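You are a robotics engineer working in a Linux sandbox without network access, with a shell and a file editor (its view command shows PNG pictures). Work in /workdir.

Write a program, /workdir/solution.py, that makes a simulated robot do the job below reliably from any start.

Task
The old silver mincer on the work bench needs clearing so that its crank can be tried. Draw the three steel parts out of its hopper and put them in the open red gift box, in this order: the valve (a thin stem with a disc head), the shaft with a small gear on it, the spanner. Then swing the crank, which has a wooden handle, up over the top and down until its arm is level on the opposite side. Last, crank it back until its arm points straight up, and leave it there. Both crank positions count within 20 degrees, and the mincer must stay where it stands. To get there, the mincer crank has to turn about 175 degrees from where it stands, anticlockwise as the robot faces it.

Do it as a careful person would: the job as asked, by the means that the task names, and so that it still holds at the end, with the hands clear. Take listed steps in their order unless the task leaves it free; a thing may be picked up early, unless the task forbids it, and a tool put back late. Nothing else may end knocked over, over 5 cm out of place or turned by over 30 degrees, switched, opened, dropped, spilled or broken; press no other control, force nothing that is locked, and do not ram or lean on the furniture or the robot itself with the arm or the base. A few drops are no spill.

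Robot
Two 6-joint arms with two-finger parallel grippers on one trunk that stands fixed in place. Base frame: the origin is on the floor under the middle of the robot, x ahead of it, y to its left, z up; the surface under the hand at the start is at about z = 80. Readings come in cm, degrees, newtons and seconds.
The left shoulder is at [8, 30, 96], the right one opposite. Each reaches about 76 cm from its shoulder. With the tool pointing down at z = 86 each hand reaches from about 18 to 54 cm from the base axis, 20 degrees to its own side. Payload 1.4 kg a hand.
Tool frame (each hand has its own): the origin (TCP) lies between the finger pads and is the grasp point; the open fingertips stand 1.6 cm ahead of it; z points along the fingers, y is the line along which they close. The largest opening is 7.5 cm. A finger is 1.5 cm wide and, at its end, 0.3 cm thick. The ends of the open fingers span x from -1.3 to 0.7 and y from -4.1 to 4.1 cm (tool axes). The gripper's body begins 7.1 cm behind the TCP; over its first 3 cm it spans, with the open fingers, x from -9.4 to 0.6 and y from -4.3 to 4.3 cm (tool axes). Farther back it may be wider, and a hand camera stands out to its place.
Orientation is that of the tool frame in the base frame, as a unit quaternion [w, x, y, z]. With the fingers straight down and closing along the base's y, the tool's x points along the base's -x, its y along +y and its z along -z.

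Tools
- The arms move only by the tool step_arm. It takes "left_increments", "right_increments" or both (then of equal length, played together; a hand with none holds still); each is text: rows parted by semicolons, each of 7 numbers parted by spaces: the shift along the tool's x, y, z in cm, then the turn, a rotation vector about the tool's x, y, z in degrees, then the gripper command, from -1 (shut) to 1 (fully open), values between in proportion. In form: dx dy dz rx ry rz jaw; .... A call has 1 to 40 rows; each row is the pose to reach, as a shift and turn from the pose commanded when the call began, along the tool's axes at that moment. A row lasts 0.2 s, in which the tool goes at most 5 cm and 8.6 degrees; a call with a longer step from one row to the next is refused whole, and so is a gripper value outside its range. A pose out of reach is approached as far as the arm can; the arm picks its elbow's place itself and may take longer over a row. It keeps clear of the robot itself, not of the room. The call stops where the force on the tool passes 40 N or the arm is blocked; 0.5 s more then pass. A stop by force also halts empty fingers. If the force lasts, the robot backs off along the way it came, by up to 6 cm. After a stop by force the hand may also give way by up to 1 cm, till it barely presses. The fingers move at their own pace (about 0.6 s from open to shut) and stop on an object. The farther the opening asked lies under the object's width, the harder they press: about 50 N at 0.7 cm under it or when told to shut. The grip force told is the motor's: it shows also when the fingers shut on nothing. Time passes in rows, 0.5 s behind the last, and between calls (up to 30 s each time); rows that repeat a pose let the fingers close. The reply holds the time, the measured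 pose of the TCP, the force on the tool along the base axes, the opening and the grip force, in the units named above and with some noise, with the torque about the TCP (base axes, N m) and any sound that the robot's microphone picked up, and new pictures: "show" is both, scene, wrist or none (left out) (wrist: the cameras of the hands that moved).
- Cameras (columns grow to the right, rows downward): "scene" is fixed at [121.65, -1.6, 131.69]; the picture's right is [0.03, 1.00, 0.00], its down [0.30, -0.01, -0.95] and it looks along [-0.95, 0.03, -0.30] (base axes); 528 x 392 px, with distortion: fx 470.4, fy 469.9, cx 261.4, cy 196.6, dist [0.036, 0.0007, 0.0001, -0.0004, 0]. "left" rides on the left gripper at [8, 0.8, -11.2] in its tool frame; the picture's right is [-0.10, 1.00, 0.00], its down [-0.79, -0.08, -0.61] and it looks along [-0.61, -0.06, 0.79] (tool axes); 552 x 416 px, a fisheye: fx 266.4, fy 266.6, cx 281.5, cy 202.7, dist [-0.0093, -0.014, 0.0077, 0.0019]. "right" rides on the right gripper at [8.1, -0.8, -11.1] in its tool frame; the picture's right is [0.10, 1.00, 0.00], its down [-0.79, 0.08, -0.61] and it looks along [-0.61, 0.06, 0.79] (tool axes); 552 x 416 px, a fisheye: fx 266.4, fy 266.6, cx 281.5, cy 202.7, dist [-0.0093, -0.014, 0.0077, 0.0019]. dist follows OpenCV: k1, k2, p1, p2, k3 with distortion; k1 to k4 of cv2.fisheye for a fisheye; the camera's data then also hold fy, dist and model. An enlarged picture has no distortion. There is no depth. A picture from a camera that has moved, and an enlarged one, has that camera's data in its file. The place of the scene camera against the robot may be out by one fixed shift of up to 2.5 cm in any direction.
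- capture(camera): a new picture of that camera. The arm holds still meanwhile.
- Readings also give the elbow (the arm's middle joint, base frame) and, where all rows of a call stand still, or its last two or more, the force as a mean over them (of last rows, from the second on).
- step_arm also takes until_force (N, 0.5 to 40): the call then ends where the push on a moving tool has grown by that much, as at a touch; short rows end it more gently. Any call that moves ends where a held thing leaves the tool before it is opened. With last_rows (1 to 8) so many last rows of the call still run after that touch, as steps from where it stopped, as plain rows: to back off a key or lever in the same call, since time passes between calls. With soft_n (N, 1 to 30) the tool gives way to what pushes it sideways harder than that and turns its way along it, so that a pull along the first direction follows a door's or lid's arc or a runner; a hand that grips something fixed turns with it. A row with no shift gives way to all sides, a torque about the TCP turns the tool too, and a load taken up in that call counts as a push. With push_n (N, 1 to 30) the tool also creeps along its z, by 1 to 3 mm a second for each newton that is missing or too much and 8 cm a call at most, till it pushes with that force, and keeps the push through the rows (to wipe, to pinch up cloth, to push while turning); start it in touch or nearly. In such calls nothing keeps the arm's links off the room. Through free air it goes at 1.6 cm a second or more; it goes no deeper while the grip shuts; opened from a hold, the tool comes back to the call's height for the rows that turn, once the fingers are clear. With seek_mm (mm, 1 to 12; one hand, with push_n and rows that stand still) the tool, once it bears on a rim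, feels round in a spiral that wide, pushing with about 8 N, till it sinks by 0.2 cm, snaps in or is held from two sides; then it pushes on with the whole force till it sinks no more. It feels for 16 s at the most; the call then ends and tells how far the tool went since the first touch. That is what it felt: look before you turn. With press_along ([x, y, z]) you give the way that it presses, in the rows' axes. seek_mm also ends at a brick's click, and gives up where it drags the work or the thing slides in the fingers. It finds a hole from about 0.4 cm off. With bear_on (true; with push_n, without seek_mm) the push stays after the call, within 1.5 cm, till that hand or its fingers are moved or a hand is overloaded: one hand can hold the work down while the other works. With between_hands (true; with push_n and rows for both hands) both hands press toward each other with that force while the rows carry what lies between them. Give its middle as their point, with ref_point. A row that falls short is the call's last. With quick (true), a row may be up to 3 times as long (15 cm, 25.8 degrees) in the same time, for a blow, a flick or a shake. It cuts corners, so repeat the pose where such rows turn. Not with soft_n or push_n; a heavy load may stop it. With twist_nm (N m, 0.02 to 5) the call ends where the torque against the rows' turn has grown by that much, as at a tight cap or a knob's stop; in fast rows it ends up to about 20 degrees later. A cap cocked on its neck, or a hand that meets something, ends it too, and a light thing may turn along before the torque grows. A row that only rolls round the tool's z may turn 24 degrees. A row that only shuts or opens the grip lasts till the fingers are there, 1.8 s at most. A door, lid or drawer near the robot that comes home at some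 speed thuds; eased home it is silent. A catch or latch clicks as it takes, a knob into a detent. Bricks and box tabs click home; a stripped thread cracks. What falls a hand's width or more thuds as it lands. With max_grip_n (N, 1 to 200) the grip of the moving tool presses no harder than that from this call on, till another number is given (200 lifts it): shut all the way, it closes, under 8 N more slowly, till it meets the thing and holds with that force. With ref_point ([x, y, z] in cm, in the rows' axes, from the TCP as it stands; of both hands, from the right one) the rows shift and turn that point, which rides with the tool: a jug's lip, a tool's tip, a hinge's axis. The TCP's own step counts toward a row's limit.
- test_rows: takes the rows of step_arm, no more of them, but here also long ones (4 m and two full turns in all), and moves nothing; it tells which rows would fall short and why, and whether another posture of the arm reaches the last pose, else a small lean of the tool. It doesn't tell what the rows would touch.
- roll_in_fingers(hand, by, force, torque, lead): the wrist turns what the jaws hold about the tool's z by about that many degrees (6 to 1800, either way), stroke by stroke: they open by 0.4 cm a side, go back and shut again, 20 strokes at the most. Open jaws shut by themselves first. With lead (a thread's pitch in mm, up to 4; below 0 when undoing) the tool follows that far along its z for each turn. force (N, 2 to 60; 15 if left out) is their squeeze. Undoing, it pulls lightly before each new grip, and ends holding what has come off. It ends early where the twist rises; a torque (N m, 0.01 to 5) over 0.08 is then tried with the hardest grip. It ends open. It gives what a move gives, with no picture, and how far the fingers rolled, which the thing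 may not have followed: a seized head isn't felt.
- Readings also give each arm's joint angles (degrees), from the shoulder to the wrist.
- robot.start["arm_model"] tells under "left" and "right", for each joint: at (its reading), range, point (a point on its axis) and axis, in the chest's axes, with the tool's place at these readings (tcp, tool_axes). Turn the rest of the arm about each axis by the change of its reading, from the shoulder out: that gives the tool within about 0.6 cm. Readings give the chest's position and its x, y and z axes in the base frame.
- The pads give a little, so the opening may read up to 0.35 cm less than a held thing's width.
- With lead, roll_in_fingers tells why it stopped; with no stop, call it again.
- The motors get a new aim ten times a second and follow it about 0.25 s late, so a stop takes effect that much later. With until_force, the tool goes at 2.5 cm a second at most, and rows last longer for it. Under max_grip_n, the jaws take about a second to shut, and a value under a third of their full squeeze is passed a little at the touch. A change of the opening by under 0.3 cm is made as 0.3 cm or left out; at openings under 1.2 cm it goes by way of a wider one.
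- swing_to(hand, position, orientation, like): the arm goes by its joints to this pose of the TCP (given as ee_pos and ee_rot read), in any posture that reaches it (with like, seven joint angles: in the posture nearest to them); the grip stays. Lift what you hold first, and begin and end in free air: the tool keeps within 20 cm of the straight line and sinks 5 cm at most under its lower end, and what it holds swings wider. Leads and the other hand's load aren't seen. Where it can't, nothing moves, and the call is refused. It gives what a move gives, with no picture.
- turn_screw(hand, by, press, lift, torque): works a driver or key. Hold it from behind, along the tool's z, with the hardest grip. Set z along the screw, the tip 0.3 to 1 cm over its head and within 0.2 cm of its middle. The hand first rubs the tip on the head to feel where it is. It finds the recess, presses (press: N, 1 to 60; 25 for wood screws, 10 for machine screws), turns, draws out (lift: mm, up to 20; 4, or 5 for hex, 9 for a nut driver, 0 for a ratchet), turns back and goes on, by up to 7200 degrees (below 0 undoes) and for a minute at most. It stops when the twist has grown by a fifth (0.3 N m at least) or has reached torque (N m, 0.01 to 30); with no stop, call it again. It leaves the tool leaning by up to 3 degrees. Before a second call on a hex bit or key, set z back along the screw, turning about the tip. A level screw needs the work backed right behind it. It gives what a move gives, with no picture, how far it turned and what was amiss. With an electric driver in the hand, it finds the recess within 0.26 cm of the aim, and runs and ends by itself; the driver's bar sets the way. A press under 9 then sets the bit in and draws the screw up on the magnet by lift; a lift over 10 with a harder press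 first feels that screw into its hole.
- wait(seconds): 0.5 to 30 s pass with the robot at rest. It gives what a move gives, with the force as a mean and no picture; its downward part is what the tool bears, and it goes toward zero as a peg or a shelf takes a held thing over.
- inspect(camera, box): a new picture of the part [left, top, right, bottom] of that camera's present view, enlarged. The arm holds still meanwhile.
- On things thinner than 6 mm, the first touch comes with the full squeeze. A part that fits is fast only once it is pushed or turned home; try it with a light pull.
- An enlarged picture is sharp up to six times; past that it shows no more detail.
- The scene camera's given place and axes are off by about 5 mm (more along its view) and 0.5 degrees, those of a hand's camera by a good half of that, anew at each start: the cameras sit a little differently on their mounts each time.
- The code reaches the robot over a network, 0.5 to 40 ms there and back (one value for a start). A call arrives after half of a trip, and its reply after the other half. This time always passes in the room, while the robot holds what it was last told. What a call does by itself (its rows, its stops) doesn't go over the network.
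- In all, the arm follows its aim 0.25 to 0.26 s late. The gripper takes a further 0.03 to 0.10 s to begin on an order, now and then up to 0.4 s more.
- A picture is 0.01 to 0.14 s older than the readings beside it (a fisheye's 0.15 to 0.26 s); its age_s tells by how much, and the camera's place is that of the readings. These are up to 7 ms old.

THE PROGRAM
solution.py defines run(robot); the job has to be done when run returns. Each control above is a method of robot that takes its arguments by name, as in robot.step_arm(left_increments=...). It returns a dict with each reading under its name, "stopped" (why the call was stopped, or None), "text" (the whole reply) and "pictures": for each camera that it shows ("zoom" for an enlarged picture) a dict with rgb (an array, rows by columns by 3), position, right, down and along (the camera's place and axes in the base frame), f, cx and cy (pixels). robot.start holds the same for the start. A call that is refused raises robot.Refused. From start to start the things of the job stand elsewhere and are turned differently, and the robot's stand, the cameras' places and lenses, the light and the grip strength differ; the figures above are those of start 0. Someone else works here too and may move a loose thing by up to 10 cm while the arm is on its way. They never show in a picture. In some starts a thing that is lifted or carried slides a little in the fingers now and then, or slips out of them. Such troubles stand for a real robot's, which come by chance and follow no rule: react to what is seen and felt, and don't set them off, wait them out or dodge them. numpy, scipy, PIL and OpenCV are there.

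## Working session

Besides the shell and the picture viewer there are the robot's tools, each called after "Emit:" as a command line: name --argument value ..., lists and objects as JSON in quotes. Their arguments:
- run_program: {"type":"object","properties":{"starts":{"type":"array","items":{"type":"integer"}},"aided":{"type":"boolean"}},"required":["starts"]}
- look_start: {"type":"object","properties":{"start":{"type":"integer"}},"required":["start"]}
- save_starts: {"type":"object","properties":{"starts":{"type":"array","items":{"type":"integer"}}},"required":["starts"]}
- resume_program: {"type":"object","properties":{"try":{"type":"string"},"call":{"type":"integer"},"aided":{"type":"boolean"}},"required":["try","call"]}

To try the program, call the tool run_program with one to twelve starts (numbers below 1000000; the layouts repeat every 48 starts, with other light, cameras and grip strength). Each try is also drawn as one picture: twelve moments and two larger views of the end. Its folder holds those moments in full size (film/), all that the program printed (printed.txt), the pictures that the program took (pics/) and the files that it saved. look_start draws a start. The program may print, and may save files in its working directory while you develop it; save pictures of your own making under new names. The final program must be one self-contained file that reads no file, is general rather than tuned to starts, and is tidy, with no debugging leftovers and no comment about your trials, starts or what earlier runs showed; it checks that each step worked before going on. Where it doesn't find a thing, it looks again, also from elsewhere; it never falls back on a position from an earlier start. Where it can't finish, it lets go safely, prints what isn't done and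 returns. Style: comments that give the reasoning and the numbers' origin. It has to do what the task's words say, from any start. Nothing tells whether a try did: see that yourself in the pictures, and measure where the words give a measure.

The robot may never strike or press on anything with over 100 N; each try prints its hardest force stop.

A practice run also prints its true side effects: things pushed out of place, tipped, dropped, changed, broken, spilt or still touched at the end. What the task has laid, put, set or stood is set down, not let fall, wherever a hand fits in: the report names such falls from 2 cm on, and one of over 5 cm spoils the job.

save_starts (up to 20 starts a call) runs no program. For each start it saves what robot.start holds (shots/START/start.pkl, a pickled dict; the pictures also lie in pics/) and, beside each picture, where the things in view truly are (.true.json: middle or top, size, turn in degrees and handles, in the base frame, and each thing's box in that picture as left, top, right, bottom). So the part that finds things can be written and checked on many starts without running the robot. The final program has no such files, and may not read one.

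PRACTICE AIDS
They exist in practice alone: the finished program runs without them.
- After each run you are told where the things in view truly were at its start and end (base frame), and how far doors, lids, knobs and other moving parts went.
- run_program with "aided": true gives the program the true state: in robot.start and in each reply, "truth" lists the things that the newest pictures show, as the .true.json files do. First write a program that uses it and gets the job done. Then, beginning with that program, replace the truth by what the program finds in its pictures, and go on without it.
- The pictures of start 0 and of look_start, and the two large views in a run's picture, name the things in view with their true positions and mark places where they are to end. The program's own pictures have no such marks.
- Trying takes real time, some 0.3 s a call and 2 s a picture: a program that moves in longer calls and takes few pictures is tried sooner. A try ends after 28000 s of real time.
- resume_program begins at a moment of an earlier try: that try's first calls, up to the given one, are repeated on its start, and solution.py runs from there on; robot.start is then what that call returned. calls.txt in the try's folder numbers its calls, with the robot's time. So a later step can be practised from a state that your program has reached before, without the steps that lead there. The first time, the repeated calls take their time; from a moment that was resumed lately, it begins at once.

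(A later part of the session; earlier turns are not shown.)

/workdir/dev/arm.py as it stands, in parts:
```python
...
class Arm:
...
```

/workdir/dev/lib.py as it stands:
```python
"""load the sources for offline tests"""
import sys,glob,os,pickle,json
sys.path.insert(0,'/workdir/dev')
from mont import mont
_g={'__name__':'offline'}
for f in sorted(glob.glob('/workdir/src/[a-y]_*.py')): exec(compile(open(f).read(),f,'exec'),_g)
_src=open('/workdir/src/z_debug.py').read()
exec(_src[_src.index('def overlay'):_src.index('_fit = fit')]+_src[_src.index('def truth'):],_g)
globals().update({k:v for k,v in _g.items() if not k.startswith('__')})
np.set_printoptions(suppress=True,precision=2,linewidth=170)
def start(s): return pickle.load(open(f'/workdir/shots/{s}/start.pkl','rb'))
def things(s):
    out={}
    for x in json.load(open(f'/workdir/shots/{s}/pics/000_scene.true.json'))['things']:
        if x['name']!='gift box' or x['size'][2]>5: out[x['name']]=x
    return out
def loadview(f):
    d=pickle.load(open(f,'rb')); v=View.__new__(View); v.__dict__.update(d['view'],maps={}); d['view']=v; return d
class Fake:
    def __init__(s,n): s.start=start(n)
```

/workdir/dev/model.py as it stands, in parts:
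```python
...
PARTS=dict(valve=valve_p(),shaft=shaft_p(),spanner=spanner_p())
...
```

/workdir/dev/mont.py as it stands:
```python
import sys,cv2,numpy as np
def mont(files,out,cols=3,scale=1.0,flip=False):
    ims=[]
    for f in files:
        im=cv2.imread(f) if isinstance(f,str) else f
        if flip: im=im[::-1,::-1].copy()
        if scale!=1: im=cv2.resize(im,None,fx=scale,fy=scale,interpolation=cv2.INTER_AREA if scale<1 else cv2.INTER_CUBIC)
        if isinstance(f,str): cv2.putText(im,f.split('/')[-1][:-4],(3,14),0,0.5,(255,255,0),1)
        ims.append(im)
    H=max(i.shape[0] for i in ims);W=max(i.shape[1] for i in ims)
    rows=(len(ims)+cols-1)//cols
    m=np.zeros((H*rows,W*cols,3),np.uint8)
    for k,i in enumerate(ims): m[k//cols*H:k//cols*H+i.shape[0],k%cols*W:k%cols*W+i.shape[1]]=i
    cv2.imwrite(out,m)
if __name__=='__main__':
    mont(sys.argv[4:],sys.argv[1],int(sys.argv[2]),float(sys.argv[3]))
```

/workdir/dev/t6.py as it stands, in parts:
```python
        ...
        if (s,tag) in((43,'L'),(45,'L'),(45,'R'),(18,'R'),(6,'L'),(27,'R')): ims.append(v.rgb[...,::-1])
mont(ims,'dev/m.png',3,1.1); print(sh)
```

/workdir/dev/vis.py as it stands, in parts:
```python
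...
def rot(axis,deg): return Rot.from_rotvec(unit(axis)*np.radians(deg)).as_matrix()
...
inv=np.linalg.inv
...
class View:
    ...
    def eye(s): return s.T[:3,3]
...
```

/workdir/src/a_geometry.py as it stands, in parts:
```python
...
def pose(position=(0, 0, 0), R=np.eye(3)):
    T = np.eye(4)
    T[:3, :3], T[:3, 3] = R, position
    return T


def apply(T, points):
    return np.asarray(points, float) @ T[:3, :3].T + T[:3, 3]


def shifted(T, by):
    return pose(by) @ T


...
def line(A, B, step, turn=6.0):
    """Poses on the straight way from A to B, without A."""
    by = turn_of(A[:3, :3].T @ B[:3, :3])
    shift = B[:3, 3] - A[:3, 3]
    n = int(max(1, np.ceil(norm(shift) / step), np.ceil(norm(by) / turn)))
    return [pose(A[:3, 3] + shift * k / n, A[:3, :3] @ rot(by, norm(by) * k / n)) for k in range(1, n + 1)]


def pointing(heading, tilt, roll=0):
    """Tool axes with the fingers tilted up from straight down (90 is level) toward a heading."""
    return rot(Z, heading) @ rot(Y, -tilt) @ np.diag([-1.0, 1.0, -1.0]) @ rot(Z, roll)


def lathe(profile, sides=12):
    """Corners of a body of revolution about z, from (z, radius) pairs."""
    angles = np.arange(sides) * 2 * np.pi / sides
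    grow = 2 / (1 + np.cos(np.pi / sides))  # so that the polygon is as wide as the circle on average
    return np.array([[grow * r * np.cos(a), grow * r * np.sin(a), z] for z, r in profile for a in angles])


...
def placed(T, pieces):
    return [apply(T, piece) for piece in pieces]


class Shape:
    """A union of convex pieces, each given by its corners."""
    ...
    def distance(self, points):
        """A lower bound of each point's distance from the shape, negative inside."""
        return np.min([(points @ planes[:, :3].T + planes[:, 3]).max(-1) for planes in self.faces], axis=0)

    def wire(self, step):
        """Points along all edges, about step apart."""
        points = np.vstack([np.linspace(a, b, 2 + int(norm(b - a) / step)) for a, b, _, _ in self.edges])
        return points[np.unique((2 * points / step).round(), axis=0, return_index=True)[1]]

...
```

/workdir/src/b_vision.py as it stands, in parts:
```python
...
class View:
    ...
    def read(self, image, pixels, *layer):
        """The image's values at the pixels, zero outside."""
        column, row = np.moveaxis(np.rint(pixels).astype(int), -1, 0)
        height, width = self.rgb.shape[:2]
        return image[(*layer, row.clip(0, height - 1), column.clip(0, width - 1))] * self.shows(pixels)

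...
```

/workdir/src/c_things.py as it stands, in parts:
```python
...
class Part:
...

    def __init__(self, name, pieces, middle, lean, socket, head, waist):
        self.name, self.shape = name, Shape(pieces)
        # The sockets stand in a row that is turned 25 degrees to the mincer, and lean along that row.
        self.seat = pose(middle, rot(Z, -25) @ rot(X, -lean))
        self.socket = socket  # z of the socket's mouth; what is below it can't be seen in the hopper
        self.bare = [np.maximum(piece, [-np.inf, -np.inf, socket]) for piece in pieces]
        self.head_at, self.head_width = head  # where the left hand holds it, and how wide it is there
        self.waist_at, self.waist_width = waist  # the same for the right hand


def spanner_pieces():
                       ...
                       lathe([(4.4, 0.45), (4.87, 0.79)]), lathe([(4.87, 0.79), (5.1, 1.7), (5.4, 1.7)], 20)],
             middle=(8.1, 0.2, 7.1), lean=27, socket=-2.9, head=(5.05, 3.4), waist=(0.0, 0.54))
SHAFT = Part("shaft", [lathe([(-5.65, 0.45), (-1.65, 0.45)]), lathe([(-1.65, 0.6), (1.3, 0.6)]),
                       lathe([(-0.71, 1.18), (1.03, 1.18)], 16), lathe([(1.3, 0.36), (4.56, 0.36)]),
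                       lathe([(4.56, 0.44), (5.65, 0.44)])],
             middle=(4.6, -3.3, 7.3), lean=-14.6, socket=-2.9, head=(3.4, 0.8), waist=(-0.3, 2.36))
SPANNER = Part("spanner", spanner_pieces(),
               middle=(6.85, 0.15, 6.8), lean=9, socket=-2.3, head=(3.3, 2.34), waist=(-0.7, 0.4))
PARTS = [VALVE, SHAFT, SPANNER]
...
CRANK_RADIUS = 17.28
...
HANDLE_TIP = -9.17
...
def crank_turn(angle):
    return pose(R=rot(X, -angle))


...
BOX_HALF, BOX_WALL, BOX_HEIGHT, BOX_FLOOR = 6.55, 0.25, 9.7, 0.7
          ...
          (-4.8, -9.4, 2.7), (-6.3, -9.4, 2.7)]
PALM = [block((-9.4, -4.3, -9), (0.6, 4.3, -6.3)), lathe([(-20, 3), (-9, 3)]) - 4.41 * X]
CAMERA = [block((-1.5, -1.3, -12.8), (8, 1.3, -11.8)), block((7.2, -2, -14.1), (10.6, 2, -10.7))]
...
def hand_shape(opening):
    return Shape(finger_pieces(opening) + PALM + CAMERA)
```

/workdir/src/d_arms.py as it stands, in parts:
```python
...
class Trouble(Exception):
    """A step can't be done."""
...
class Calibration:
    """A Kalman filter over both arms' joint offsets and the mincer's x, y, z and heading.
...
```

```bash
cd /workdir && cat > src/e_plan.py <<'EOF'
# ------------------------------------------------------------------ planning

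LEFT_AXES = np.array([[0, 0, 1], [0, 1, 0], [-1, 0, 0]], float)  # fingers along a part's x, camera toward its tail
LEAD_ANGLE = 26  # the right hand holds a part with its head this far ahead, so that it lies level in the box


def left_hold(part):
    """The left tool's pose in the part's frame."""
    return pose([0, 0, part.head_at], LEFT_AXES)


def right_hold(part):
    """The right tool's pose in the part's frame: a quarter turn round it from the left's, clear of that hand."""
    return pose([0, 0, part.waist_at], rot(Z, 90) @ LEFT_AXES @ rot(Y, -LEAD_ANGLE))


def wall_gap(points):
    """Distance from the box's walls of points given in its frame."""
    aside = np.abs(np.abs(points[..., :2]).max(-1) - (BOX_HALF - BOX_WALL / 2)) - BOX_WALL / 2
    return np.hypot(np.maximum(aside, 0), np.maximum(points[..., 2] - BOX_HEIGHT, 0))


def plan_laying(arm, part, held, box, laid, obstacle):
    """Tool poses from over the box down to where the part, held at that pose in the tool, lies on its floor.

    A part is only 1.3 cm shorter than the box is wide, and a far box can only be reached with the hand tilted
    toward its near wall. So headings, tilts and places are searched for the most room."""
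    hand = hand_shape(part.waist_width + 1.0).wire(0.8)
    load = apply(held, part.shape.wire(0.8))
    bearing = np.degrees(np.arctan2(*(box[:3, 3] - arm.base)[1::-1]))
    steps = np.arange(-3.5, 3.6, 0.5)
    spots = np.array([[x, y, 0] for x in steps for y in steps])
    axis = np.linspace(-5, 5, 6)[:, None] * Z
    others = [apply(inv(box) @ T, axis) for T in laid]
    options = []
    for heading in bearing + np.arange(-60, 61, 6):
        for tilt in range(14, 47, 4):
            R = box[:3, :3].T @ pointing(heading, tilt)
            fingers, carried, middle = hand @ R.T, load @ R.T, R @ held[:3, 3]
            height = BOX_FLOOR + 0.2 - min(fingers[:, 2].min(), carried[:, 2].min())
            tcp = spots - middle * [1, 1, 0] + height * Z
            room = BOX_HALF - BOX_WALL - np.abs(tcp[:, None] + carried)[..., :2].max((1, 2))
            tcp, room = tcp[room > 0.2], room[room > 0.2]
            if not len(tcp):
                continue
            room = np.minimum(room, wall_gap(tcp[:, None] + fingers[fingers[:, 2] + height < BOX_HEIGHT + 2]).min(1))
            poses = box @ np.array([pose(p, R) for p in tcp])
            slack = arm.slack(poses)
            # Room beyond 1.2 cm is worth little. Then come a short fall, an arm not stretched to its end,
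            # and fingertips that don't come down on the parts laid before.
            merit = np.minimum(room, 1.2 + 0.1 * (room - 1.2)) - 0.25 * max(height + middle[2] - BOX_FLOOR - 1.8, 0)
            merit += 0.1 * np.minimum(slack, 1.5)
            for other in others:
                merit += 0.15 * np.minimum(norm((tcp[:, None] - other)[..., :2], axis=2).min(1), 2.5)
            options += [(m, T) for m, T, s, r in zip(merit, poses, slack, room) if s > 0.25 and r > 0.3]
    options.sort(key=lambda option: -option[0])
    points = np.vstack([hand, load])
    for _, T in options[:600]:
        path = [T]
        for rise in (2, 4, 6, 8, 10, 12):  # a stretched arm has to tilt the hand more as it rises
            higher = [shifted(T, rise * Z) @ pose(R=rot(Y, -more)) for more in range(0, 31, 3)]
            path += [U for U in higher if arm.slack(U) > 0.25][:1]
        swept = np.vstack([apply(U, points) for U in path])
        if len(path) == 7 and wall_gap(apply(inv(box), swept)).min() > 0.3 and obstacle.distance(swept).min() > 0.7:
            return path[::-1]
    raise Trouble("there is no way into the box for the " + part.name)


EOF
cat > dev/u2.py <<'EOF'
from lib import *
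import time
c=Calibration(); R=Arm(Fake(0),'right',c)
print(apply(inv(right_hold(VALVE)),[0,0,1])-apply(inv(right_hold(VALVE)),[0,0,0]))
for s in range(48):
    th=things(s); b=th['gift box']; B=pose([*b['centre'][:2],80],rot(Z,b['yaw'])); TM=pose(th['mincer crank']['pivot'])
    obst=Shape(placed(TM,placed(crank_turn(5.7),CRANK)+[np.vstack(BODY)])); laid=[]; out=''; t=time.time()
    for part in PARTS:
        held=inv(right_hold(part))
        try: path=plan_laying(R,part,held,B,laid,obst)
        except Trouble as e: out+=' | FAIL'; continue
        T=path[-1]; P=T@held; laid.append(P)
        hand=hand_shape(part.waist_width+1).wire(.4); z=T[:3,2]
        out+=' | t%2.0f/%2.0f h%+3.0f part %.1f hand %.1f crank %4.1f z %.1f'%(np.degrees(np.arccos(-z[2])),np.degrees(np.arccos(-path[0][2,2])),np.degrees(np.arctan2(z[1],z[0])),wall_gap(apply(inv(B)@P,part.shape.corners)).min(),min(wall_gap(apply(inv(B)@U,hand)).min() for U in path),min(obst.distance(apply(U,hand)).min() for U in path),P[2,3]-80.7)
    print('%2d r %.0f'%(s,norm(B[:2,3]-[6,-30])),out,'%.1fs'%(time.time()-t))
EOF
python dev/u2.py
```

```text
[-0.9  -0.    0.44]
 0 r 50  | t26/26 h+35 part 0.8 hand 1.0 crank  1.0 z 1.9 | t30/30 h+41 part 0.6 hand 0.7 crank  1.4 z 1.7 | t26/26 h+35 part 1.4 hand 1.1 crank  1.0 z 1.7 1.2s
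 1 r 48  | t26/26 h +2 part 0.9 hand 1.0 crank  9.1 z 1.9 | t26/26 h +2 part 0.6 hand 0.9 crank 11.0 z 1.7 | t26/26 h +2 part 1.4 hand 1.2 crank  9.7 z 1.7 1.1s
 2 r 54  | t26/26 h-16 part 0.8 hand 1.0 crank 15.6 z 1.9 | t26/26 h-22 part 0.6 hand 0.7 crank 13.5 z 1.7 | t26/26 h-22 part 1.4 hand 1.0 crank 15.0 z 1.7 1.1s
 3 r 49  | t26/26 h -6 part 0.8 hand 0.8 crank  2.4 z 1.9 | t26/26 h +0 part 0.6 hand 0.8 crank  1.3 z 1.7 | t26/26 h -6 part 1.4 hand 1.1 crank  0.9 z 1.7 1.1s
 4 r 43  | t26/26 h +5 part 0.9 hand 0.9 crank 13.9 z 1.9 | t26/26 h +5 part 0.6 hand 0.8 crank 11.8 z 1.7 | t26/26 h +5 part 1.4 hand 1.2 crank 12.5 z 1.7 1.1s
 5 r 52  | t26/26 h +3 part 0.9 hand 1.0 crank 13.5 z 1.9 | t26/26 h +3 part 0.6 hand 0.9 crank 15.4 z 1.7 | t26/26 h +3 part 1.4 hand 1.2 crank 14.0 z 1.7 1.1s
 6 r 52  | t26/26 h+35 part 0.9 hand 1.0 crank  4.2 z 1.9 | t26/26 h+35 part 0.6 hand 0.9 crank  5.5 z 1.7 | t26/26 h+35 part 1.4 hand 1.2 crank  5.9 z 1.7 1.1s
 7 r 61  | t34/40 h -7 part 0.7 hand 0.7 crank 12.7 z 1.7 | t34/40 h -7 part 0.6 hand 0.4 crank 15.1 z 1.7 | t34/40 h -7 part 0.8 hand 0.5 crank 12.7 z 1.8 1.1s
 8 r 49  | t26/26 h-15 part 0.9 hand 1.0 crank 13.1 z 1.9 | t26/26 h-15 part 0.6 hand 0.9 crank 14.9 z 1.7 | t26/26 h-15 part 1.4 hand 1.2 crank 13.3 z 1.7 1.1s
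 9 r 51  | t26/26 h-16 part 0.9 hand 1.0 crank 20.0 z 1.9 | t26/26 h-16 part 0.6 hand 0.9 crank 18.0 z 1.7 | t26/26 h-16 part 1.4 hand 1.2 crank 19.3 z 1.7 1.1s
10 r 42  | t26/26 h+16 part 0.9 hand 0.9 crank  9.0 z 1.9 | t26/26 h+16 part 0.6 hand 0.9 crank  6.9 z 1.7 | t26/26 h+16 part 1.4 hand 1.2 crank  7.8 z 1.7 1.1s
11 r 55  | t26/29 h+18 part 0.9 hand 1.0 crank 20.7 z 1.9 | t26/29 h+18 part 0.6 hand 0.9 crank 22.4 z 1.7 | t26/26 h+18 part 1.4 hand 1.2 crank 21.4 z 1.7 1.1s
12 r 43  | t26/26 h-18 part 0.9 hand 0.9 crank  1.2 z 1.9 | t26/26 h-18 part 0.6 hand 0.9 crank  3.1 z 1.7 | t26/26 h-18 part 1.4 hand 1.2 crank  2.7 z 1.7 1.1s
13 r 48  | t26/26 h-61 part 0.9 hand 1.0 crank 12.9 z 1.9 | t26/26 h-61 part 0.6 hand 0.8 crank 11.7 z 1.7 | t26/26 h+29 part 1.4 hand 1.1 crank 20.7 z 1.7 1.0s
14 r 52  | t26/26 h+11 part 0.8 hand 1.0 crank 13.6 z 1.9 | t26/26 h+11 part 0.6 hand 0.8 crank 11.5 z 1.7 | t26/26 h+11 part 1.4 hand 1.1 crank 13.2 z 1.7 1.1s
15 r 43  | t26/26 h-14 part 0.9 hand 0.9 crank 12.0 z 1.9 | t26/26 h-14 part 0.6 hand 0.8 crank 13.5 z 1.7 | t26/26 h-14 part 1.4 hand 1.1 crank 13.2 z 1.7 1.1s
16 r 58  | t26/35 h -1 part 0.9 hand 1.0 crank 18.9 z 1.9 | t30/33 h -1 part 0.6 hand 0.9 crank 20.8 z 1.7 | t26/32 h -1 part 1.4 hand 1.2 crank 19.4 z 1.7 1.1s
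17 r 48  | t26/26 h +1 part 0.8 hand 1.0 crank 12.4 z 1.9 | t26/26 h +1 part 0.6 hand 0.8 crank 10.3 z 1.7 | t26/26 h +1 part 1.4 hand 1.1 crank 11.9 z 1.7 1.1s
18 r 53  | t26/26 h -2 part 0.8 hand 1.0 crank  3.4 z 1.9 | t26/26 h -2 part 0.6 hand 0.8 crank  1.4 z 1.7 | t26/26 h -2 part 1.4 hand 1.1 crank  2.9 z 1.7 1.1s
19 r 54  | t26/26 h-14 part 0.9 hand 1.0 crank  8.6 z 1.9 | t26/26 h-14 part 0.6 hand 0.9 crank  6.8 z 1.7 | t26/26 h-14 part 1.4 hand 1.2 crank  7.2 z 1.7 1.1s
20 r 55  | t26/38 h+45 part 0.8 hand 1.0 crank 17.7 z 1.9 | t30/30 h+39 part 0.6 hand 0.7 crank 17.2 z 1.7 | t26/35 h+39 part 1.4 hand 1.0 crank 19.0 z 1.7 1.0s
21 r 50  | t26/26 h +2 part 0.6 hand 0.7 crank  1.0 z 1.9 | FAIL | t26/26 h +2 part 1.1 hand 0.6 crank  0.8 z 1.7 2.9s
22 r 63  | FAIL | FAIL | t38/47 h-13 part 0.3 hand 0.5 crank 12.1 z 1.8 1.0s
23 r 54  | FAIL | FAIL | FAIL 9.8s
24 r 42  | t26/26 h+28 part 0.9 hand 1.0 crank  1.8 z 1.9 | t26/26 h+28 part 0.6 hand 0.8 crank  3.3 z 1.7 | t26/26 h+28 part 1.4 hand 1.1 crank  2.5 z 1.7 1.1s
25 r 51  | t26/26 h-38 part 0.9 hand 1.0 crank 12.3 z 1.9 | t26/26 h-38 part 0.6 hand 0.9 crank 13.8 z 1.7 | t26/26 h+52 part 1.4 hand 1.2 crank 17.2 z 1.7 1.0s
26 r 56  | t26/29 h -5 part 0.9 hand 1.0 crank 16.6 z 1.9 | t26/29 h -5 part 0.6 hand 0.9 crank 18.5 z 1.7 | t26/29 h -5 part 1.4 hand 1.2 crank 17.0 z 1.7 1.1s
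27 r 52  | t26/26 h-25 part 0.9 hand 0.9 crank 20.3 z 1.9 | t26/26 h-25 part 0.6 hand 0.9 crank 18.4 z 1.7 | t26/26 h-25 part 1.4 hand 1.2 crank 18.7 z 1.7 1.1s
28 r 57  | t26/32 h-14 part 0.9 hand 1.0 crank 13.1 z 1.9 | t26/32 h-14 part 0.6 hand 0.9 crank 11.1 z 1.7 | t26/32 h-14 part 1.4 hand 1.2 crank 12.4 z 1.7 1.1s
29 r 48  | t26/26 h+24 part 0.9 hand 0.9 crank 11.5 z 1.9 | t26/26 h+24 part 0.6 hand 0.9 crank  9.4 z 1.7 | t26/26 h+24 part 1.4 hand 1.2 crank 10.4 z 1.7 1.0s
30 r 50  | t26/26 h-17 part 0.8 hand 1.0 crank  0.8 z 1.9 | t26/26 h-11 part 0.6 hand 0.8 crank  0.7 z 1.7 | t26/26 h-23 part 1.4 hand 1.0 crank  0.8 z 1.7 1.3s
31 r 55  | t26/26 h-30 part 0.9 hand 0.9 crank 14.8 z 1.9 | t30/30 h-36 part 0.6 hand 0.6 crank 12.4 z 1.7 | t26/26 h-30 part 1.4 hand 1.1 crank 14.4 z 1.7 1.0s
32 r 46  | t26/26 h-29 part 0.9 hand 1.0 crank 15.4 z 1.9 | t26/26 h-29 part 0.6 hand 0.9 crank 16.9 z 1.7 | t26/26 h-29 part 1.4 hand 1.2 crank 15.6 z 1.7 1.0s
33 r 46  | t26/26 h-50 part 0.9 hand 0.9 crank  2.3 z 1.9 | t26/26 h-50 part 0.6 hand 0.8 crank  3.7 z 1.7 | t26/26 h+40 part 1.4 hand 1.2 crank  2.6 z 1.7 1.0s
34 r 42  | t26/26 h+18 part 0.8 hand 1.0 crank  1.7 z 1.9 | t30/30 h+24 part 0.6 hand 0.7 crank  2.7 z 1.7 | t26/26 h+24 part 1.4 hand 1.0 crank  1.1 z 1.7 1.1s
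35 r 45  | t26/26 h -3 part 0.9 hand 1.0 crank  9.6 z 1.9 | t26/26 h -3 part 0.6 hand 0.9 crank 11.5 z 1.7 | t26/26 h -3 part 1.4 hand 1.2 crank 11.1 z 1.7 1.1s
36 r 50  | t26/26 h+27 part 0.9 hand 1.0 crank  0.8 z 1.9 | t26/26 h+27 part 0.6 hand 0.9 crank  0.8 z 1.7 | t26/26 h+27 part 0.9 hand 1.0 crank  0.9 z 1.7 2.1s
37 r 50  | t26/26 h-34 part 0.8 hand 0.9 crank  6.1 z 1.9 | t30/30 h-28 part 0.6 hand 0.6 crank  9.3 z 1.7 | t26/26 h+56 part 1.4 hand 1.1 crank  8.3 z 1.7 1.1s
38 r 49  | t26/26 h-19 part 0.8 hand 1.0 crank 17.2 z 1.9 | t26/26 h-19 part 0.6 hand 0.8 crank 15.7 z 1.7 | t26/26 h-19 part 1.4 hand 1.1 crank 16.8 z 1.7 1.1s
39 r 59  | t30/39 h-44 part 0.8 hand 1.0 crank  8.8 z 1.7 | t30/39 h-38 part 0.6 hand 0.7 crank  8.3 z 1.7 | t30/39 h-44 part 0.9 hand 1.0 crank  8.7 z 1.8 1.1s
40 r 52  | FAIL | FAIL | FAIL 11.0s
41 r 44  | t26/26 h+21 part 0.9 hand 1.0 crank 16.5 z 1.9 | t26/26 h+21 part 0.6 hand 0.9 crank 18.2 z 1.7 | t26/26 h-69 part 1.4 hand 1.2 crank  7.7 z 1.7 1.1s
42 r 47  | t26/26 h +5 part 0.9 hand 0.9 crank  4.2 z 1.9 | t26/26 h +5 part 0.6 hand 0.9 crank  2.1 z 1.7 | t26/26 h +5 part 1.4 hand 1.2 crank  2.8 z 1.7 1.1s
43 r 52  | t26/26 h-15 part 0.9 hand 1.0 crank 19.8 z 1.9 | t26/26 h-15 part 0.6 hand 0.9 crank 17.8 z 1.7 | t26/26 h-15 part 1.4 hand 1.2 crank 19.1 z 1.7 1.1s
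44 r 60  | t30/39 h +9 part 0.8 hand 1.2 crank  8.1 z 1.7 | t30/36 h +9 part 0.6 hand 0.9 crank  6.4 z 1.7 | t30/39 h +9 part 0.9 hand 0.9 crank  8.6 z 1.8 1.1s
45 r 57  | t26/35 h+26 part 0.9 hand 1.0 crank 14.2 z 1.9 | t30/39 h+26 part 0.6 hand 0.8 crank 16.0 z 1.7 | t26/35 h+26 part 1.4 hand 1.2 crank 14.9 z 1.7 1.1s
46 r 55  | t26/29 h-36 part 0.8 hand 1.0 crank 14.5 z 1.9 | t26/29 h-36 part 0.6 hand 0.8 crank 13.1 z 1.7 | t26/26 h-36 part 1.4 hand 1.1 crank 14.2 z 1.7 1.1s
47 r 52  | t26/26 h-27 part 0.9 hand 1.0 crank 15.3 z 1.9 | t26/26 h-27 part 0.6 hand 0.9 crank 16.8 z 1.7 | t26/26 h-27 part 1.4 hand 1.2 crank 15.7 z 1.7 1.1s
```

```bash
cd /workdir && python - <<'EOF'
s=open('src/e_plan.py').read()
s=s[:s.index('def wall_gap')]+'''def wall_gap(points):
    """Distance from the box's walls of points given in its frame."""
    aside = np.abs(np.maximum(np.abs(points[..., 0]), np.abs(points[..., 1])) - BOX_HALF + BOX_WALL / 2)
    return np.hypot(np.maximum(aside - BOX_WALL / 2, 0), np.maximum(points[..., 2] - BOX_HEIGHT, 0))


def rod_gap(points, a, b, radius):
    """Distance of points from a round rod that goes from a to b."""
    along = ((points - a) @ (b - a) / ((b - a) @ (b - a))).clip(0, 1)
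    return norm(points - a - along[..., None] * (b - a), axis=-1) - radius


def mincer_rods(mincer, angle):
    """The mincer, roughly, as rods: handle, arm, barrel, and hopper with its parts and feet."""
    end = apply(crank_turn(angle), [0, -CRANK_RADIUS, 0])
    rods = [(end + (HANDLE_TIP + 0.8) * X, end - X, 1.2), (end - X, 0 * X, 1.1), (2 * X, 11 * X, 3.5),
            ([6, 0, -8], [7, 0, 9], 5.5)]
    return [(apply(mincer, a), apply(mincer, b), radius) for a, b, radius in rods]


def tool_poses(settings):
    """Poses from rows of x, y, z, heading, tilt, and a lean about the level line of that heading."""
    T = np.tile(np.eye(4), (len(settings), 1, 1))
    T[:, :3, :3] = Rotation.from_euler("ZXY", settings[:, [3, 5, 4]] * [1, 1, -1], degrees=True).as_matrix()
    T[:, :3, :3] = T[:, :3, :3] @ pointing(0, 0)
    T[:, :3, 3] = settings[:, :3]
    return T


def climb(merit, start, scatter, rounds=7, draws=150):
    """Random search: each round draws settings about the best of the last. Gives the best and its merit."""
    rng = np.random.default_rng(0)
    best = start[None]
    for _ in range(rounds):
        tries = np.vstack([best, best[rng.integers(len(best), size=draws)]
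                           + scatter * rng.standard_normal((draws, len(start)))])
        merits = merit(tries)
        best, scatter = tries[np.argsort(-merits)[:8]], 0.7 * scatter
    return best[0], merits.max()


def plan_laying(arm, part, held, box, laid, rods):
    """Tool poses from over the box down to where the part, held at that pose in the tool, lies on its floor.

    A part is only 1.3 cm shorter than the box is wide, the crank may stand over the box, and a far box can
    only be reached with the hand tilted toward its near wall. So the poses with the most room are searched."""
    load = apply(held, part.shape.wire(1.0))
    points = np.float32(np.vstack([hand_shape(part.waist_width + 1.0).wire(1.0), load]))
    rods = [(apply(inv(box), a), apply(inv(box), b), radius) for a, b, radius in rods]
    rods = [rod for rod in rods if rod_gap(10 * Z, *rod) < 20]
    others = [apply(inv(box) @ T, [-5 * Z, 5 * Z]) for T in laid]

    def survey(settings):
        """For poses in the box's frame: room to all sides, the lowest point's height, slack of the arm."""
        T = tool_poses(settings)
        moved = points @ np.float32(T[:, :3, :3].transpose(0, 2, 1)) + np.float32(T[:, None, :3, 3])
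        room = np.min([wall_gap(moved).min(1)] + [rod_gap(moved, *rod).min(1) - 0.3 for rod in rods], axis=0)
        return room, moved[..., 2].min(1), arm.slack(box @ T)

    def at_floor(settings):
        # Room beyond 1.2 cm is worth little. Next come a fall of under 2 cm, an arm that isn't at its
        # end, and fingertips that don't come down on the parts laid before.
        room, lowest, slack = survey(settings)
        T = tool_poses(settings) @ held
        poking = np.abs(T[:, None, :2, 3] + [[-5.5], [5.5]] * T[:, None, :2, 2]).max((1, 2)) - BOX_HALF + 0.8
        fall = T[:, 2, 3] - BOX_FLOOR - part.rests_at
        merit = np.minimum(room, 1.2 + 0.1 * (room - 1.2)) - np.maximum(poking, 0)
        merit -= 0.05 * fall + 0.3 * np.maximum(fall - 1.6, 0) + 3 * np.maximum(fall - 3.5, 0)
        merit -= 3 * np.maximum(BOX_FLOOR + 0.2 - lowest, 0) + 3 * np.maximum(0.3 - slack, 0)
        merit += 0.05 * np.minimum(slack, 1.5) - 0.002 * np.abs(settings[:, 5])
        return merit + sum(0.1 * np.minimum(rod_gap(settings[:, :3], a, b, 0), 2.5) for a, b in others)

    def way_up(settings):
        """The way out of the box, 1.5 cm a step, and the least room on it."""
        path, least = [settings], []
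        while survey(path[-1][None])[1][0] < BOX_HEIGHT + 6:  # the crank's handle ends 4 cm over the rim
            ahead = path[-1] + [0, 0, 1.5, 0, 0, 0]

            def on_way(tries):
                room, _, slack = survey(tries)
                change = norm((tries - ahead) / [1, 1, 1, 7, 7, 7], axis=1)
                return np.minimum(room, 2.2) - 3 * np.maximum(0.3 - slack, 0) - 0.15 * change ** 2 - 9 * (change > 1.6)

            path.append(climb(on_way, ahead, np.array([0.4, 0.4, 0, 3, 3, 3]), 4, 50)[0])
            room, _, slack = survey(np.array([path[-1], (path[-1] + path[-2]) / 2]))
            least.append(room.min() if slack.min() > 0.1 else -1)
        return np.array(path), min(least)

    bearing = np.degrees(np.arctan2(*apply(inv(box), arm.base)[1::-1])) + 180
    ends = [climb(at_floor, np.array([0, 0, 2.6, bearing + turn, LEAD_ANGLE, 0]), np.array([0.8, 0.8, 0.4, 10, 5, 7]),
                  10) for turn in (-75, -45, -15, 15, 45, 75)]
    for settings, _ in sorted(ends, key=lambda end: -end[1]):
        room, _, slack = survey(settings[None])
        if room[0] > 0.25 and slack[0] > 0.1:
            path, least = way_up(settings)
            if least > 0.3:
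                return list(box @ tool_poses(path[::-1]))
    raise Trouble("there is no way into the box for the " + part.name)


'''
open('src/e_plan.py','w').write(s)
s=open('src/c_things.py').read()
s=s.replace("socket, head, waist):","socket, head, waist, rests_at):").replace("# the same for the right hand\n","# the same for the right hand\n        self.rests_at = rests_at  # how high its middle is when it lies on something flat\n")
s=s.replace("waist=(0.0, 0.54))","waist=(0.0, 0.54), rests_at=1.0)").replace("waist=(-0.3, 2.36))","waist=(-0.3, 2.36), rests_at=1.15)").replace("waist=(-0.7, 0.4))","waist=(-0.7, 0.4), rests_at=0.2)")
s=s.replace("lathe([(-20, 3), (-9, 3)]) - 4.41 * X]","lathe([(-17, 3), (-9, 3)], 8) - 4.41 * X]")
open('src/c_things.py','w').write(s)
EOF
cat > dev/u2.py <<'EOF'
from lib import *
import time
c=Calibration(); R=Arm(Fake(0),'right',c); print(len(hand_shape(2).wire(1.)),len(SHAFT.shape.wire(1.)))
for s in map(int,sys.argv[1:]):
    th=things(s); b=th['gift box']; B=pose([*b['centre'][:2],80],rot(Z,b['yaw'])); TM=pose(th['mincer crank']['pivot'])
    rods=mincer_rods(TM,5.7); laid=[]; out=''; t=time.time()
    for part in PARTS:
        held=inv(right_hold(part))
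        try: path=plan_laying(R,part,held,B,laid,rods)
        except Trouble as e: out+=' | FAIL'; continue
        T=path[-1]; P=T@held; laid.append(P)
        hand=hand_shape(part.waist_width+1).wire(.4); z=T[:3,2]; pw=part.shape.wire(.4)
        ends=apply(held,[[0,0,-5.4],[0,0,5.4]]); rim=min(wall_gap(p[None])[0] for U in path for p in apply(inv(B)@U@held,pw) if abs(p[2]-9.7)<.8)
        out+=' | t%2.0f/%2.0f h%+3.0f part %.1f/%.1f hand %.1f cr %4.1f f %.1f'%(np.degrees(np.arccos(-z[2])),np.degrees(np.arccos(-path[0][2,2])),np.degrees(np.arctan2(z[1],z[0])),wall_gap(apply(inv(B)@P,pw)).min(),rim,min(wall_gap(apply(inv(B)@U,hand)).min() for U in path),min(rod_gap(apply(U,hand),*r).min() for U in path for r in rods),P[2,3]-80.7-part.rests_at)
    print('%2d r %.0f'%(s,norm(B[:2,3]-[6,-30])),out,'%.1fs'%(time.time()-t))
EOF
export OMP_NUM_THREADS=1 OPENBLAS_NUM_THREADS=1; (python dev/u2.py 0 1 2 3 7 12 18 21 22 23 > /tmp/a.txt &  python dev/u2.py 24 30 33 34 36 39 40 42 44 45 > /tmp/b.txt; wait); cat /tmp/a.txt /tmp/b.txt
```

```text
546 126
 0 r 50  | t23/19 h+12 part 1.0/1.8 hand 0.9 cr  2.9 f 1.6 | t26/18 h-22 part 1.0/1.9 hand 0.9 cr  1.4 f 1.6 | t26/20 h+35 part 1.4/1.4 hand 1.2 cr  1.9 f 1.5 1.7s
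 1 r 48  | t23/17 h+41 part 1.2/1.8 hand 1.1 cr  7.6 f 2.1 | t28/37 h-36 part 1.0/1.9 hand 1.0 cr  9.1 f 1.8 | t25/21 h+92 part 1.3/1.4 hand 1.2 cr  9.0 f 1.5 1.8s
 2 r 54  | t24/25 h +7 part 1.0/1.7 hand 0.9 cr 14.9 f 1.6 | t28/27 h-63 part 1.2/2.0 hand 1.1 cr  7.0 f 2.2 | t27/33 h+61 part 1.4/1.4 hand 1.2 cr 14.2 f 1.6 0.5s
 3 r 49  | t25/19 h+22 part 1.0/1.5 hand 0.9 cr  1.3 f 1.5 | t32/37 h-43 part 0.8/1.1 hand 0.8 cr  1.3 f 1.5 | t27/20 h +1 part 1.2/1.4 hand 1.2 cr  1.5 f 1.6 1.8s
 7 r 61  | t33/44 h-11 part 0.8/0.8 hand 0.8 cr 14.1 f 0.7 | t37/47 h+18 part 0.6/0.7 hand 0.7 cr 13.8 f 1.5 | t30/41 h -5 part 1.2/1.3 hand 1.2 cr 13.6 f 2.4 0.4s
12 r 43  | t24/22 h-43 part 1.0/1.4 hand 0.9 cr  1.6 f 1.6 | t27/20 h+18 part 1.0/1.8 hand 1.0 cr  1.4 f 1.7 | t27/29 h-28 part 1.3/1.4 hand 1.2 cr  2.0 f 1.6 1.9s
18 r 53  | t25/22 h-40 part 1.2/1.5 hand 1.1 cr  1.5 f 2.0 | t24/25 h-25 part 1.0/2.0 hand 1.0 cr  1.4 f 1.7 | t28/23 h +9 part 1.2/1.4 hand 1.2 cr  1.7 f 1.6 2.0s
21 r 50  | t24/23 h -7 part 1.0/1.5 hand 0.9 cr  1.3 f 1.6 | t27/40 h-21 part 1.1/1.4 hand 1.0 cr  1.4 f 2.1 | t27/17 h-86 part 1.3/1.4 hand 0.3 cr  0.6 f 1.6 1.9s
22 r 63  | t39/51 h+20 part 0.8/0.8 hand 0.8 cr 12.2 f 1.5 | t36/56 h -6 part 0.6/1.1 hand 0.6 cr 11.8 f 1.6 | t37/49 h+14 part 1.0/1.4 hand 0.5 cr 11.8 f 1.8 1.8s
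23 r 54  | FAIL | FAIL | FAIL 2.5s
546 126
24 r 42  | t23/13 h+52 part 1.0/1.7 hand 0.9 cr  1.4 f 1.6 | t27/19 h+77 part 1.2/1.9 hand 1.1 cr  2.5 f 2.1 | t26/19 h+32 part 1.3/1.4 hand 1.2 cr  2.3 f 1.5 1.7s
30 r 50  | t26/18 h-18 part 0.9/0.9 hand 1.0 cr  1.2 f 1.0 | t29/28 h+11 part 0.9/1.7 hand 0.8 cr  1.2 f 1.3 | t28/36 h-32 part 1.2/1.4 hand 0.9 cr  1.1 f 1.6 1.7s
33 r 46  | t24/14 h-21 part 1.0/1.8 hand 1.0 cr  3.8 f 1.6 | t29/22 h-85 part 1.0/1.4 hand 1.0 cr  1.5 f 1.6 | t27/19 h+33 part 1.3/1.4 hand 1.2 cr  3.1 f 1.6 1.7s
34 r 42  | t24/17 h+85 part 1.0/1.8 hand 0.9 cr  1.4 f 1.6 | t27/24 h-26 part 1.2/1.9 hand 1.2 cr  2.1 f 2.2 | t26/22 h+115 part 1.4/1.4 hand 1.2 cr  1.7 f 1.6 1.7s
36 r 50  | t26/20 h+30 part 0.9/0.9 hand 1.0 cr  1.1 f 1.1 | t26/23 h+26 part 0.7/1.2 hand 0.8 cr  1.1 f 1.4 | t27/21 h+36 part 1.3/1.4 hand 1.1 cr  1.4 f 1.7 3.3s
39 r 59  | t27/37 h -9 part 1.0/1.7 hand 1.0 cr 14.2 f 1.6 | t30/38 h +6 part 1.0/1.7 hand 1.0 cr 14.4 f 1.8 | t27/38 h-41 part 1.3/1.4 hand 1.2 cr  8.7 f 1.5 0.5s
40 r 52  | FAIL | FAIL | FAIL 2.8s
42 r 47  | t24/16 h-25 part 1.0/1.7 hand 1.0 cr  2.1 f 1.6 | t29/25 h+40 part 0.9/1.9 hand 0.9 cr  1.2 f 1.6 | t27/25 h -7 part 1.3/1.4 hand 1.2 cr  3.7 f 1.6 1.8s
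44 r 60  | t31/41 h +3 part 0.8/0.8 hand 1.1 cr  8.1 f 0.7 | t34/43 h+25 part 0.6/0.6 hand 0.6 cr  7.0 f 1.0 | t27/40 h -1 part 1.2/1.4 hand 1.2 cr  7.9 f 1.6 1.8s
45 r 57  | t27/33 h-28 part 1.0/1.5 hand 1.0 cr 11.0 f 1.7 | t27/35 h -9 part 1.0/1.9 hand 1.0 cr 16.3 f 1.7 | t25/39 h+25 part 1.3/1.3 hand 1.2 cr 14.8 f 1.5 0.5s
```

```bash
cd /workdir && cat > dev/u3.py <<'EOF'
from lib import *
ims=[]
for s in (0,3,21,23,30,36,40,42,18,12):
    th=things(s); b=th['gift box']; B=pose([*b['centre'][:2],80],rot(Z,b['yaw'])); piv=np.array(th['mincer crank']['pivot']); TM=pose(piv)
    im=np.full((330,330,3),255,np.uint8); f=lambda P:np.int32(np.stack([60-(P[...,1]-piv[1])*7,140-(P[...,0]-piv[0])*7],-1))
    for q in placed(TM,BODY+placed(crank_turn(5.7),CRANK)): cv2.fillConvexPoly(im,cv2.convexHull(f(q)),(120,120,120))
    cv2.polylines(im,[f(apply(B,np.array([[1,1,0],[1,-1,0],[-1,-1,0],[-1,1,0]])*6.55))],True,(0,0,255),2)
    cv2.line(im,tuple(f(B[:3,3]).tolist()),tuple(f(np.array([6,-30,0])).tolist()),(255,0,0))
    cv2.putText(im,'%d %s'%(s,(B[:2,3]-piv[:2]).round(1)),(3,14),0,.5,(0,0,0)); ims.append(im)
mont(ims,'dev/m.png',5)
EOF
python dev/u3.py
```

```text
(no output)
```

View /workdir/dev/m.png

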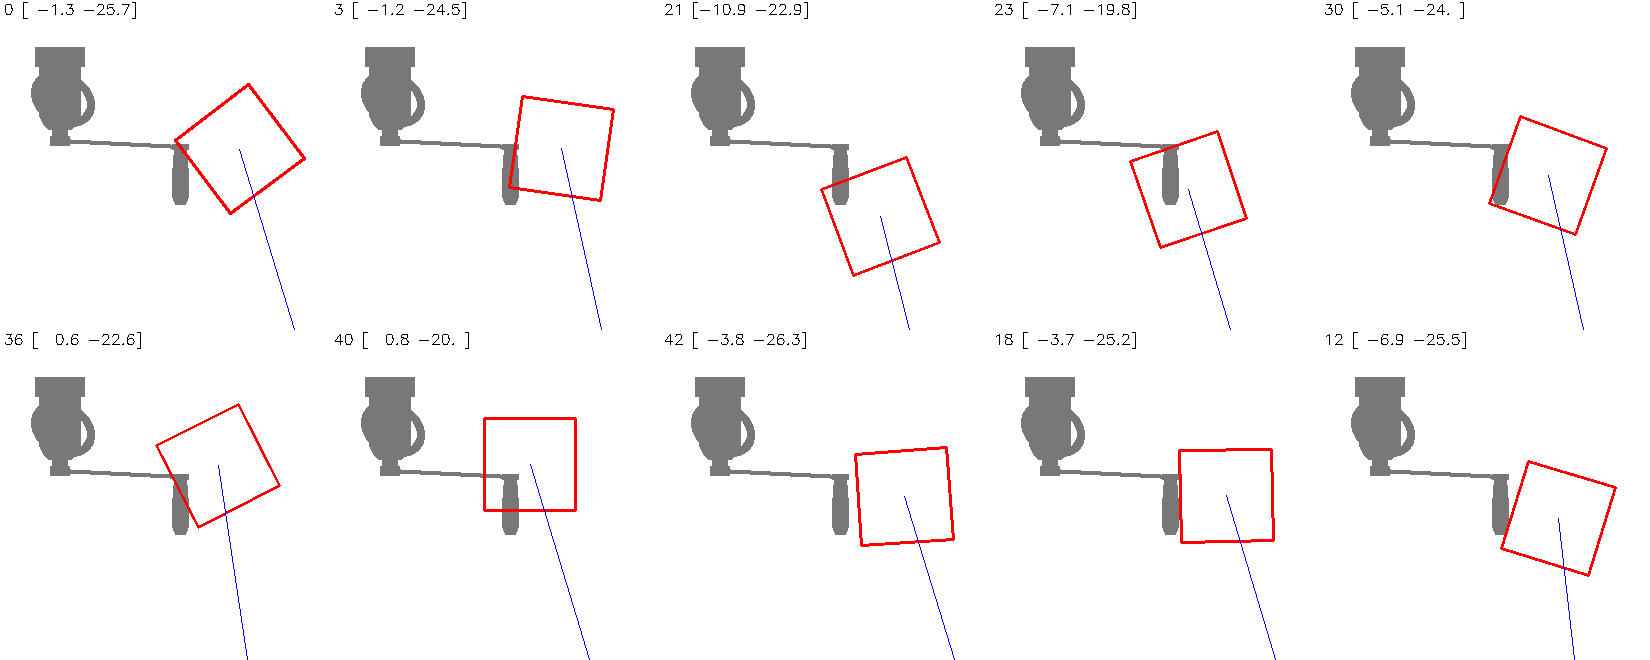

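```bash
cd /workdir && python - <<'EOF'
s=open('src/e_plan.py').read()
s=s.replace('''def right_hold(part):
    """The right tool's pose in the part's frame: a quarter turn round it from the left's, clear of that hand."""
    return pose([0, 0, part.waist_at], rot(Z, 90) @ LEFT_AXES @ rot(Y, -LEAD_ANGLE))
''','''def right_hold(at, lead):
    """The right tool's pose in a part's frame: a quarter turn round it from the left's, clear of that hand,
    and with the part's head lead degrees ahead."""
    return pose([0, 0, at], rot(Z, 90) @ LEFT_AXES @ rot(Y, -lead))
''')
a=s.index("    bearing = np.degrees"); b=s.index("    for settings, _ in sorted")
s=s[:a]+'''    bearing = np.degrees(np.arctan2(*apply(inv(box), arm.base)[1::-1])) + 180
    ends = []
    for turn in (-75, -45, -15, 15, 45, 75):
        R = pointing(bearing + turn, 26)
        height = BOX_FLOOR + 0.4 - (points @ R[2]).min()
        start = np.r_[-(R @ held[:3, 3])[:2], height, bearing + turn, 26, 0]
        ends.append(climb(at_floor, start, np.array([1.2, 1.2, 0.6, 10, 6, 8]), 11))
'''+s[b:]
s=s.replace("for settings, _ in sorted","for settings, merit in sorted").replace("return list(box @ tool_poses(path[::-1]))","return list(box @ tool_poses(path[::-1])), merit + 0.3 * min(least, 1.2)")
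s=s.replace("0.7 * scatter","0.75 * scatter")
open('src/e_plan.py','w').write(s)
EOF
cat > dev/u2.py <<'EOF'
from lib import *
import time
c=Calibration(); R=Arm(Fake(0),'right',c)
for s in map(int,sys.argv[1:]):
  th=things(s); b=th['gift box']; B=pose([*b['centre'][:2],80],rot(Z,b['yaw'])); TM=pose(th['mincer crank']['pivot'])
  for at,lead in((None,26),(-2.8,26),(-4.2,35),(-4.2,45),(-4.2,55)):
    rods=mincer_rods(TM,5.7); laid=[]; out=''; t=time.time()
    for part in PARTS:
        held=inv(right_hold(part.waist_at if at is None else at,lead))
        try: path,m=plan_laying(R,part,held,B,laid,rods)
        except Trouble as e: out+=' | FAIL'; continue
        T=path[-1]; P=T@held; laid.append(P)
        hand=hand_shape(part.waist_width+1).wire(.4); z=T[:3,2]; pw=part.shape.wire(.4)
        rim=min(wall_gap(p[None])[0] for U in path for p in apply(inv(B)@U@held,pw) if abs(p[2]-9.7)<.8)
        out+=' | %.2f t%2.0f h%+3.0f p %.1f/%.1f h %.1f c %4.1f f %.1f'%(m,np.degrees(np.arccos(-z[2])),np.degrees(np.arctan2(z[1],z[0])),wall_gap(apply(inv(B)@P,pw)).min(),rim,min(wall_gap(apply(inv(B)@U,hand)).min() for U in path),min(rod_gap(apply(U,hand),*r).min() for U in path for r in rods),P[2,3]-80.7-part.rests_at)
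    print('%2d'%s,at,lead,out)
EOF
export OMP_NUM_THREADS=1 OPENBLAS_NUM_THREADS=1; (python dev/u2.py 23 2 22 > /tmp/a.txt &  python dev/u2.py 40 21 7 > /tmp/b.txt; wait); cat /tmp/a.txt /tmp/b.txt
```

```text
23 None 26  | FAIL | FAIL | FAIL
23 -2.8 26  | FAIL | FAIL | FAIL
23 -4.2 35  | FAIL | FAIL | FAIL
23 -4.2 45  | 0.73 t17 h+56 p 1.1/1.2 h 1.1 c  1.4 f 3.5 | FAIL | FAIL
23 -4.2 55  | 0.68 t25 h+53 p 1.0/1.6 h 0.9 c  1.4 f 3.5 | FAIL | 0.81 t26 h+63 p 1.2/2.2 h 1.0 c  1.3 f 3.4
 2 None 26  | 1.35 t22 h+36 p 1.2/1.8 h 1.2 c 13.6 f 2.2 | 1.48 t28 h+22 p 1.1/2.0 h 1.1 c 14.5 f 2.1 | 1.94 t26 h-22 p 1.2/1.4 h 1.2 c 14.9 f 1.5
 2 -2.8 26  | 1.04 t19 h-19 p 0.8/0.9 h 0.7 c 15.5 f 1.6 | 1.18 t19 h+16 p 0.7/0.9 h 0.7 c 13.9 f 0.5 | 1.79 t13 h+46 p 1.2/1.5 h 1.2 c 13.5 f 2.1
 2 -4.2 35  | FAIL | FAIL | FAIL
 2 -4.2 45  | 0.99 t18 h+31 p 1.2/2.4 h 1.2 c 15.7 f 3.2 | 1.59 t23 h +9 p 1.3/2.1 h 1.2 c 12.2 f 2.1 | 1.55 t19 h-61 p 1.2/2.1 h 1.2 c  4.6 f 3.0
 2 -4.2 55  | 0.91 t25 h+24 p 1.2/2.2 h 1.2 c 15.8 f 3.4 | 1.49 t24 h-58 p 1.3/2.2 h 1.3 c  4.4 f 2.5 | 1.49 t29 h+30 p 1.5/2.2 h 1.4 c 15.5 f 3.1
22 None 26  | 0.94 t41 h+23 p 0.8/0.9 h 0.8 c 11.0 f 1.4 | 0.98 t36 h -6 p 0.6/0.8 h 0.5 c 11.6 f 1.6 | FAIL
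22 -2.8 26  | FAIL | FAIL | FAIL
22 -4.2 35  | FAIL | FAIL | FAIL
22 -4.2 45  | FAIL | FAIL | FAIL
22 -4.2 55  | 0.65 t31 h+21 p 1.4/1.5 h 1.1 c 11.3 f 3.5 | FAIL | FAIL
40 None 26  | FAIL | FAIL | FAIL
40 -2.8 26  | FAIL | FAIL | FAIL
40 -4.2 35  | FAIL | FAIL | FAIL
40 -4.2 45  | FAIL | FAIL | FAIL
40 -4.2 55  | 0.65 t25 h+36 p 1.1/1.8 h 0.9 c  1.3 f 3.5 | 1.02 t23 h+97 p 1.2/1.5 h 1.1 c  1.4 f 3.5 | FAIL
21 None 26  | 1.30 t25 h -9 p 1.0/1.4 h 0.9 c  1.4 f 1.6 | 1.33 t28 h-22 p 1.1/1.4 h 1.0 c  1.4 f 2.0 | 1.24 t27 h-84 p 1.1/1.4 h 0.4 c  0.7 f 1.6
21 -2.8 26  | 0.94 t16 h -5 p 0.8/0.8 h 0.8 c  1.2 f 1.9 | 1.18 t18 h-25 p 0.8/2.1 h 0.6 c  1.0 f 1.5 | 1.25 t30 h-10 p 1.3/1.6 h 0.3 c  0.7 f 1.5
21 -4.2 35  | FAIL | FAIL | FAIL
21 -4.2 45  | 0.99 t18 h-24 p 1.2/2.2 h 1.2 c  1.6 f 3.2 | FAIL | 1.27 t16 h+17 p 1.4/2.0 h 1.2 c  1.8 f 3.1
21 -4.2 55  | 0.91 t24 h+68 p 1.2/2.4 h 1.2 c  2.9 f 3.4 | 1.55 t28 h+67 p 1.1/2.1 h 1.2 c  1.6 f 2.2 | 1.47 t28 h+69 p 1.2/2.3 h 1.2 c  1.7 f 3.2
 7 None 26  | 1.05 t34 h-10 p 0.8/0.8 h 0.8 c 14.1 f 1.4 | 1.10 t35 h+13 p 0.6/0.7 h 0.7 c 14.1 f 1.6 | 1.38 t34 h+21 p 1.1/1.4 h 0.8 c 13.3 f 1.8
 7 -2.8 26  | FAIL | FAIL | FAIL
 7 -4.2 35  | FAIL | FAIL | FAIL
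 7 -4.2 45  | FAIL | FAIL | FAIL
 7 -4.2 55  | 0.79 t31 h+30 p 1.2/1.8 h 1.2 c 13.0 f 3.5 | 1.45 t32 h-36 p 1.1/1.8 h 1.2 c  3.6 f 2.3 | 1.04 t26 h-14 p 0.8/1.8 h 0.9 c 12.9 f 3.1
```

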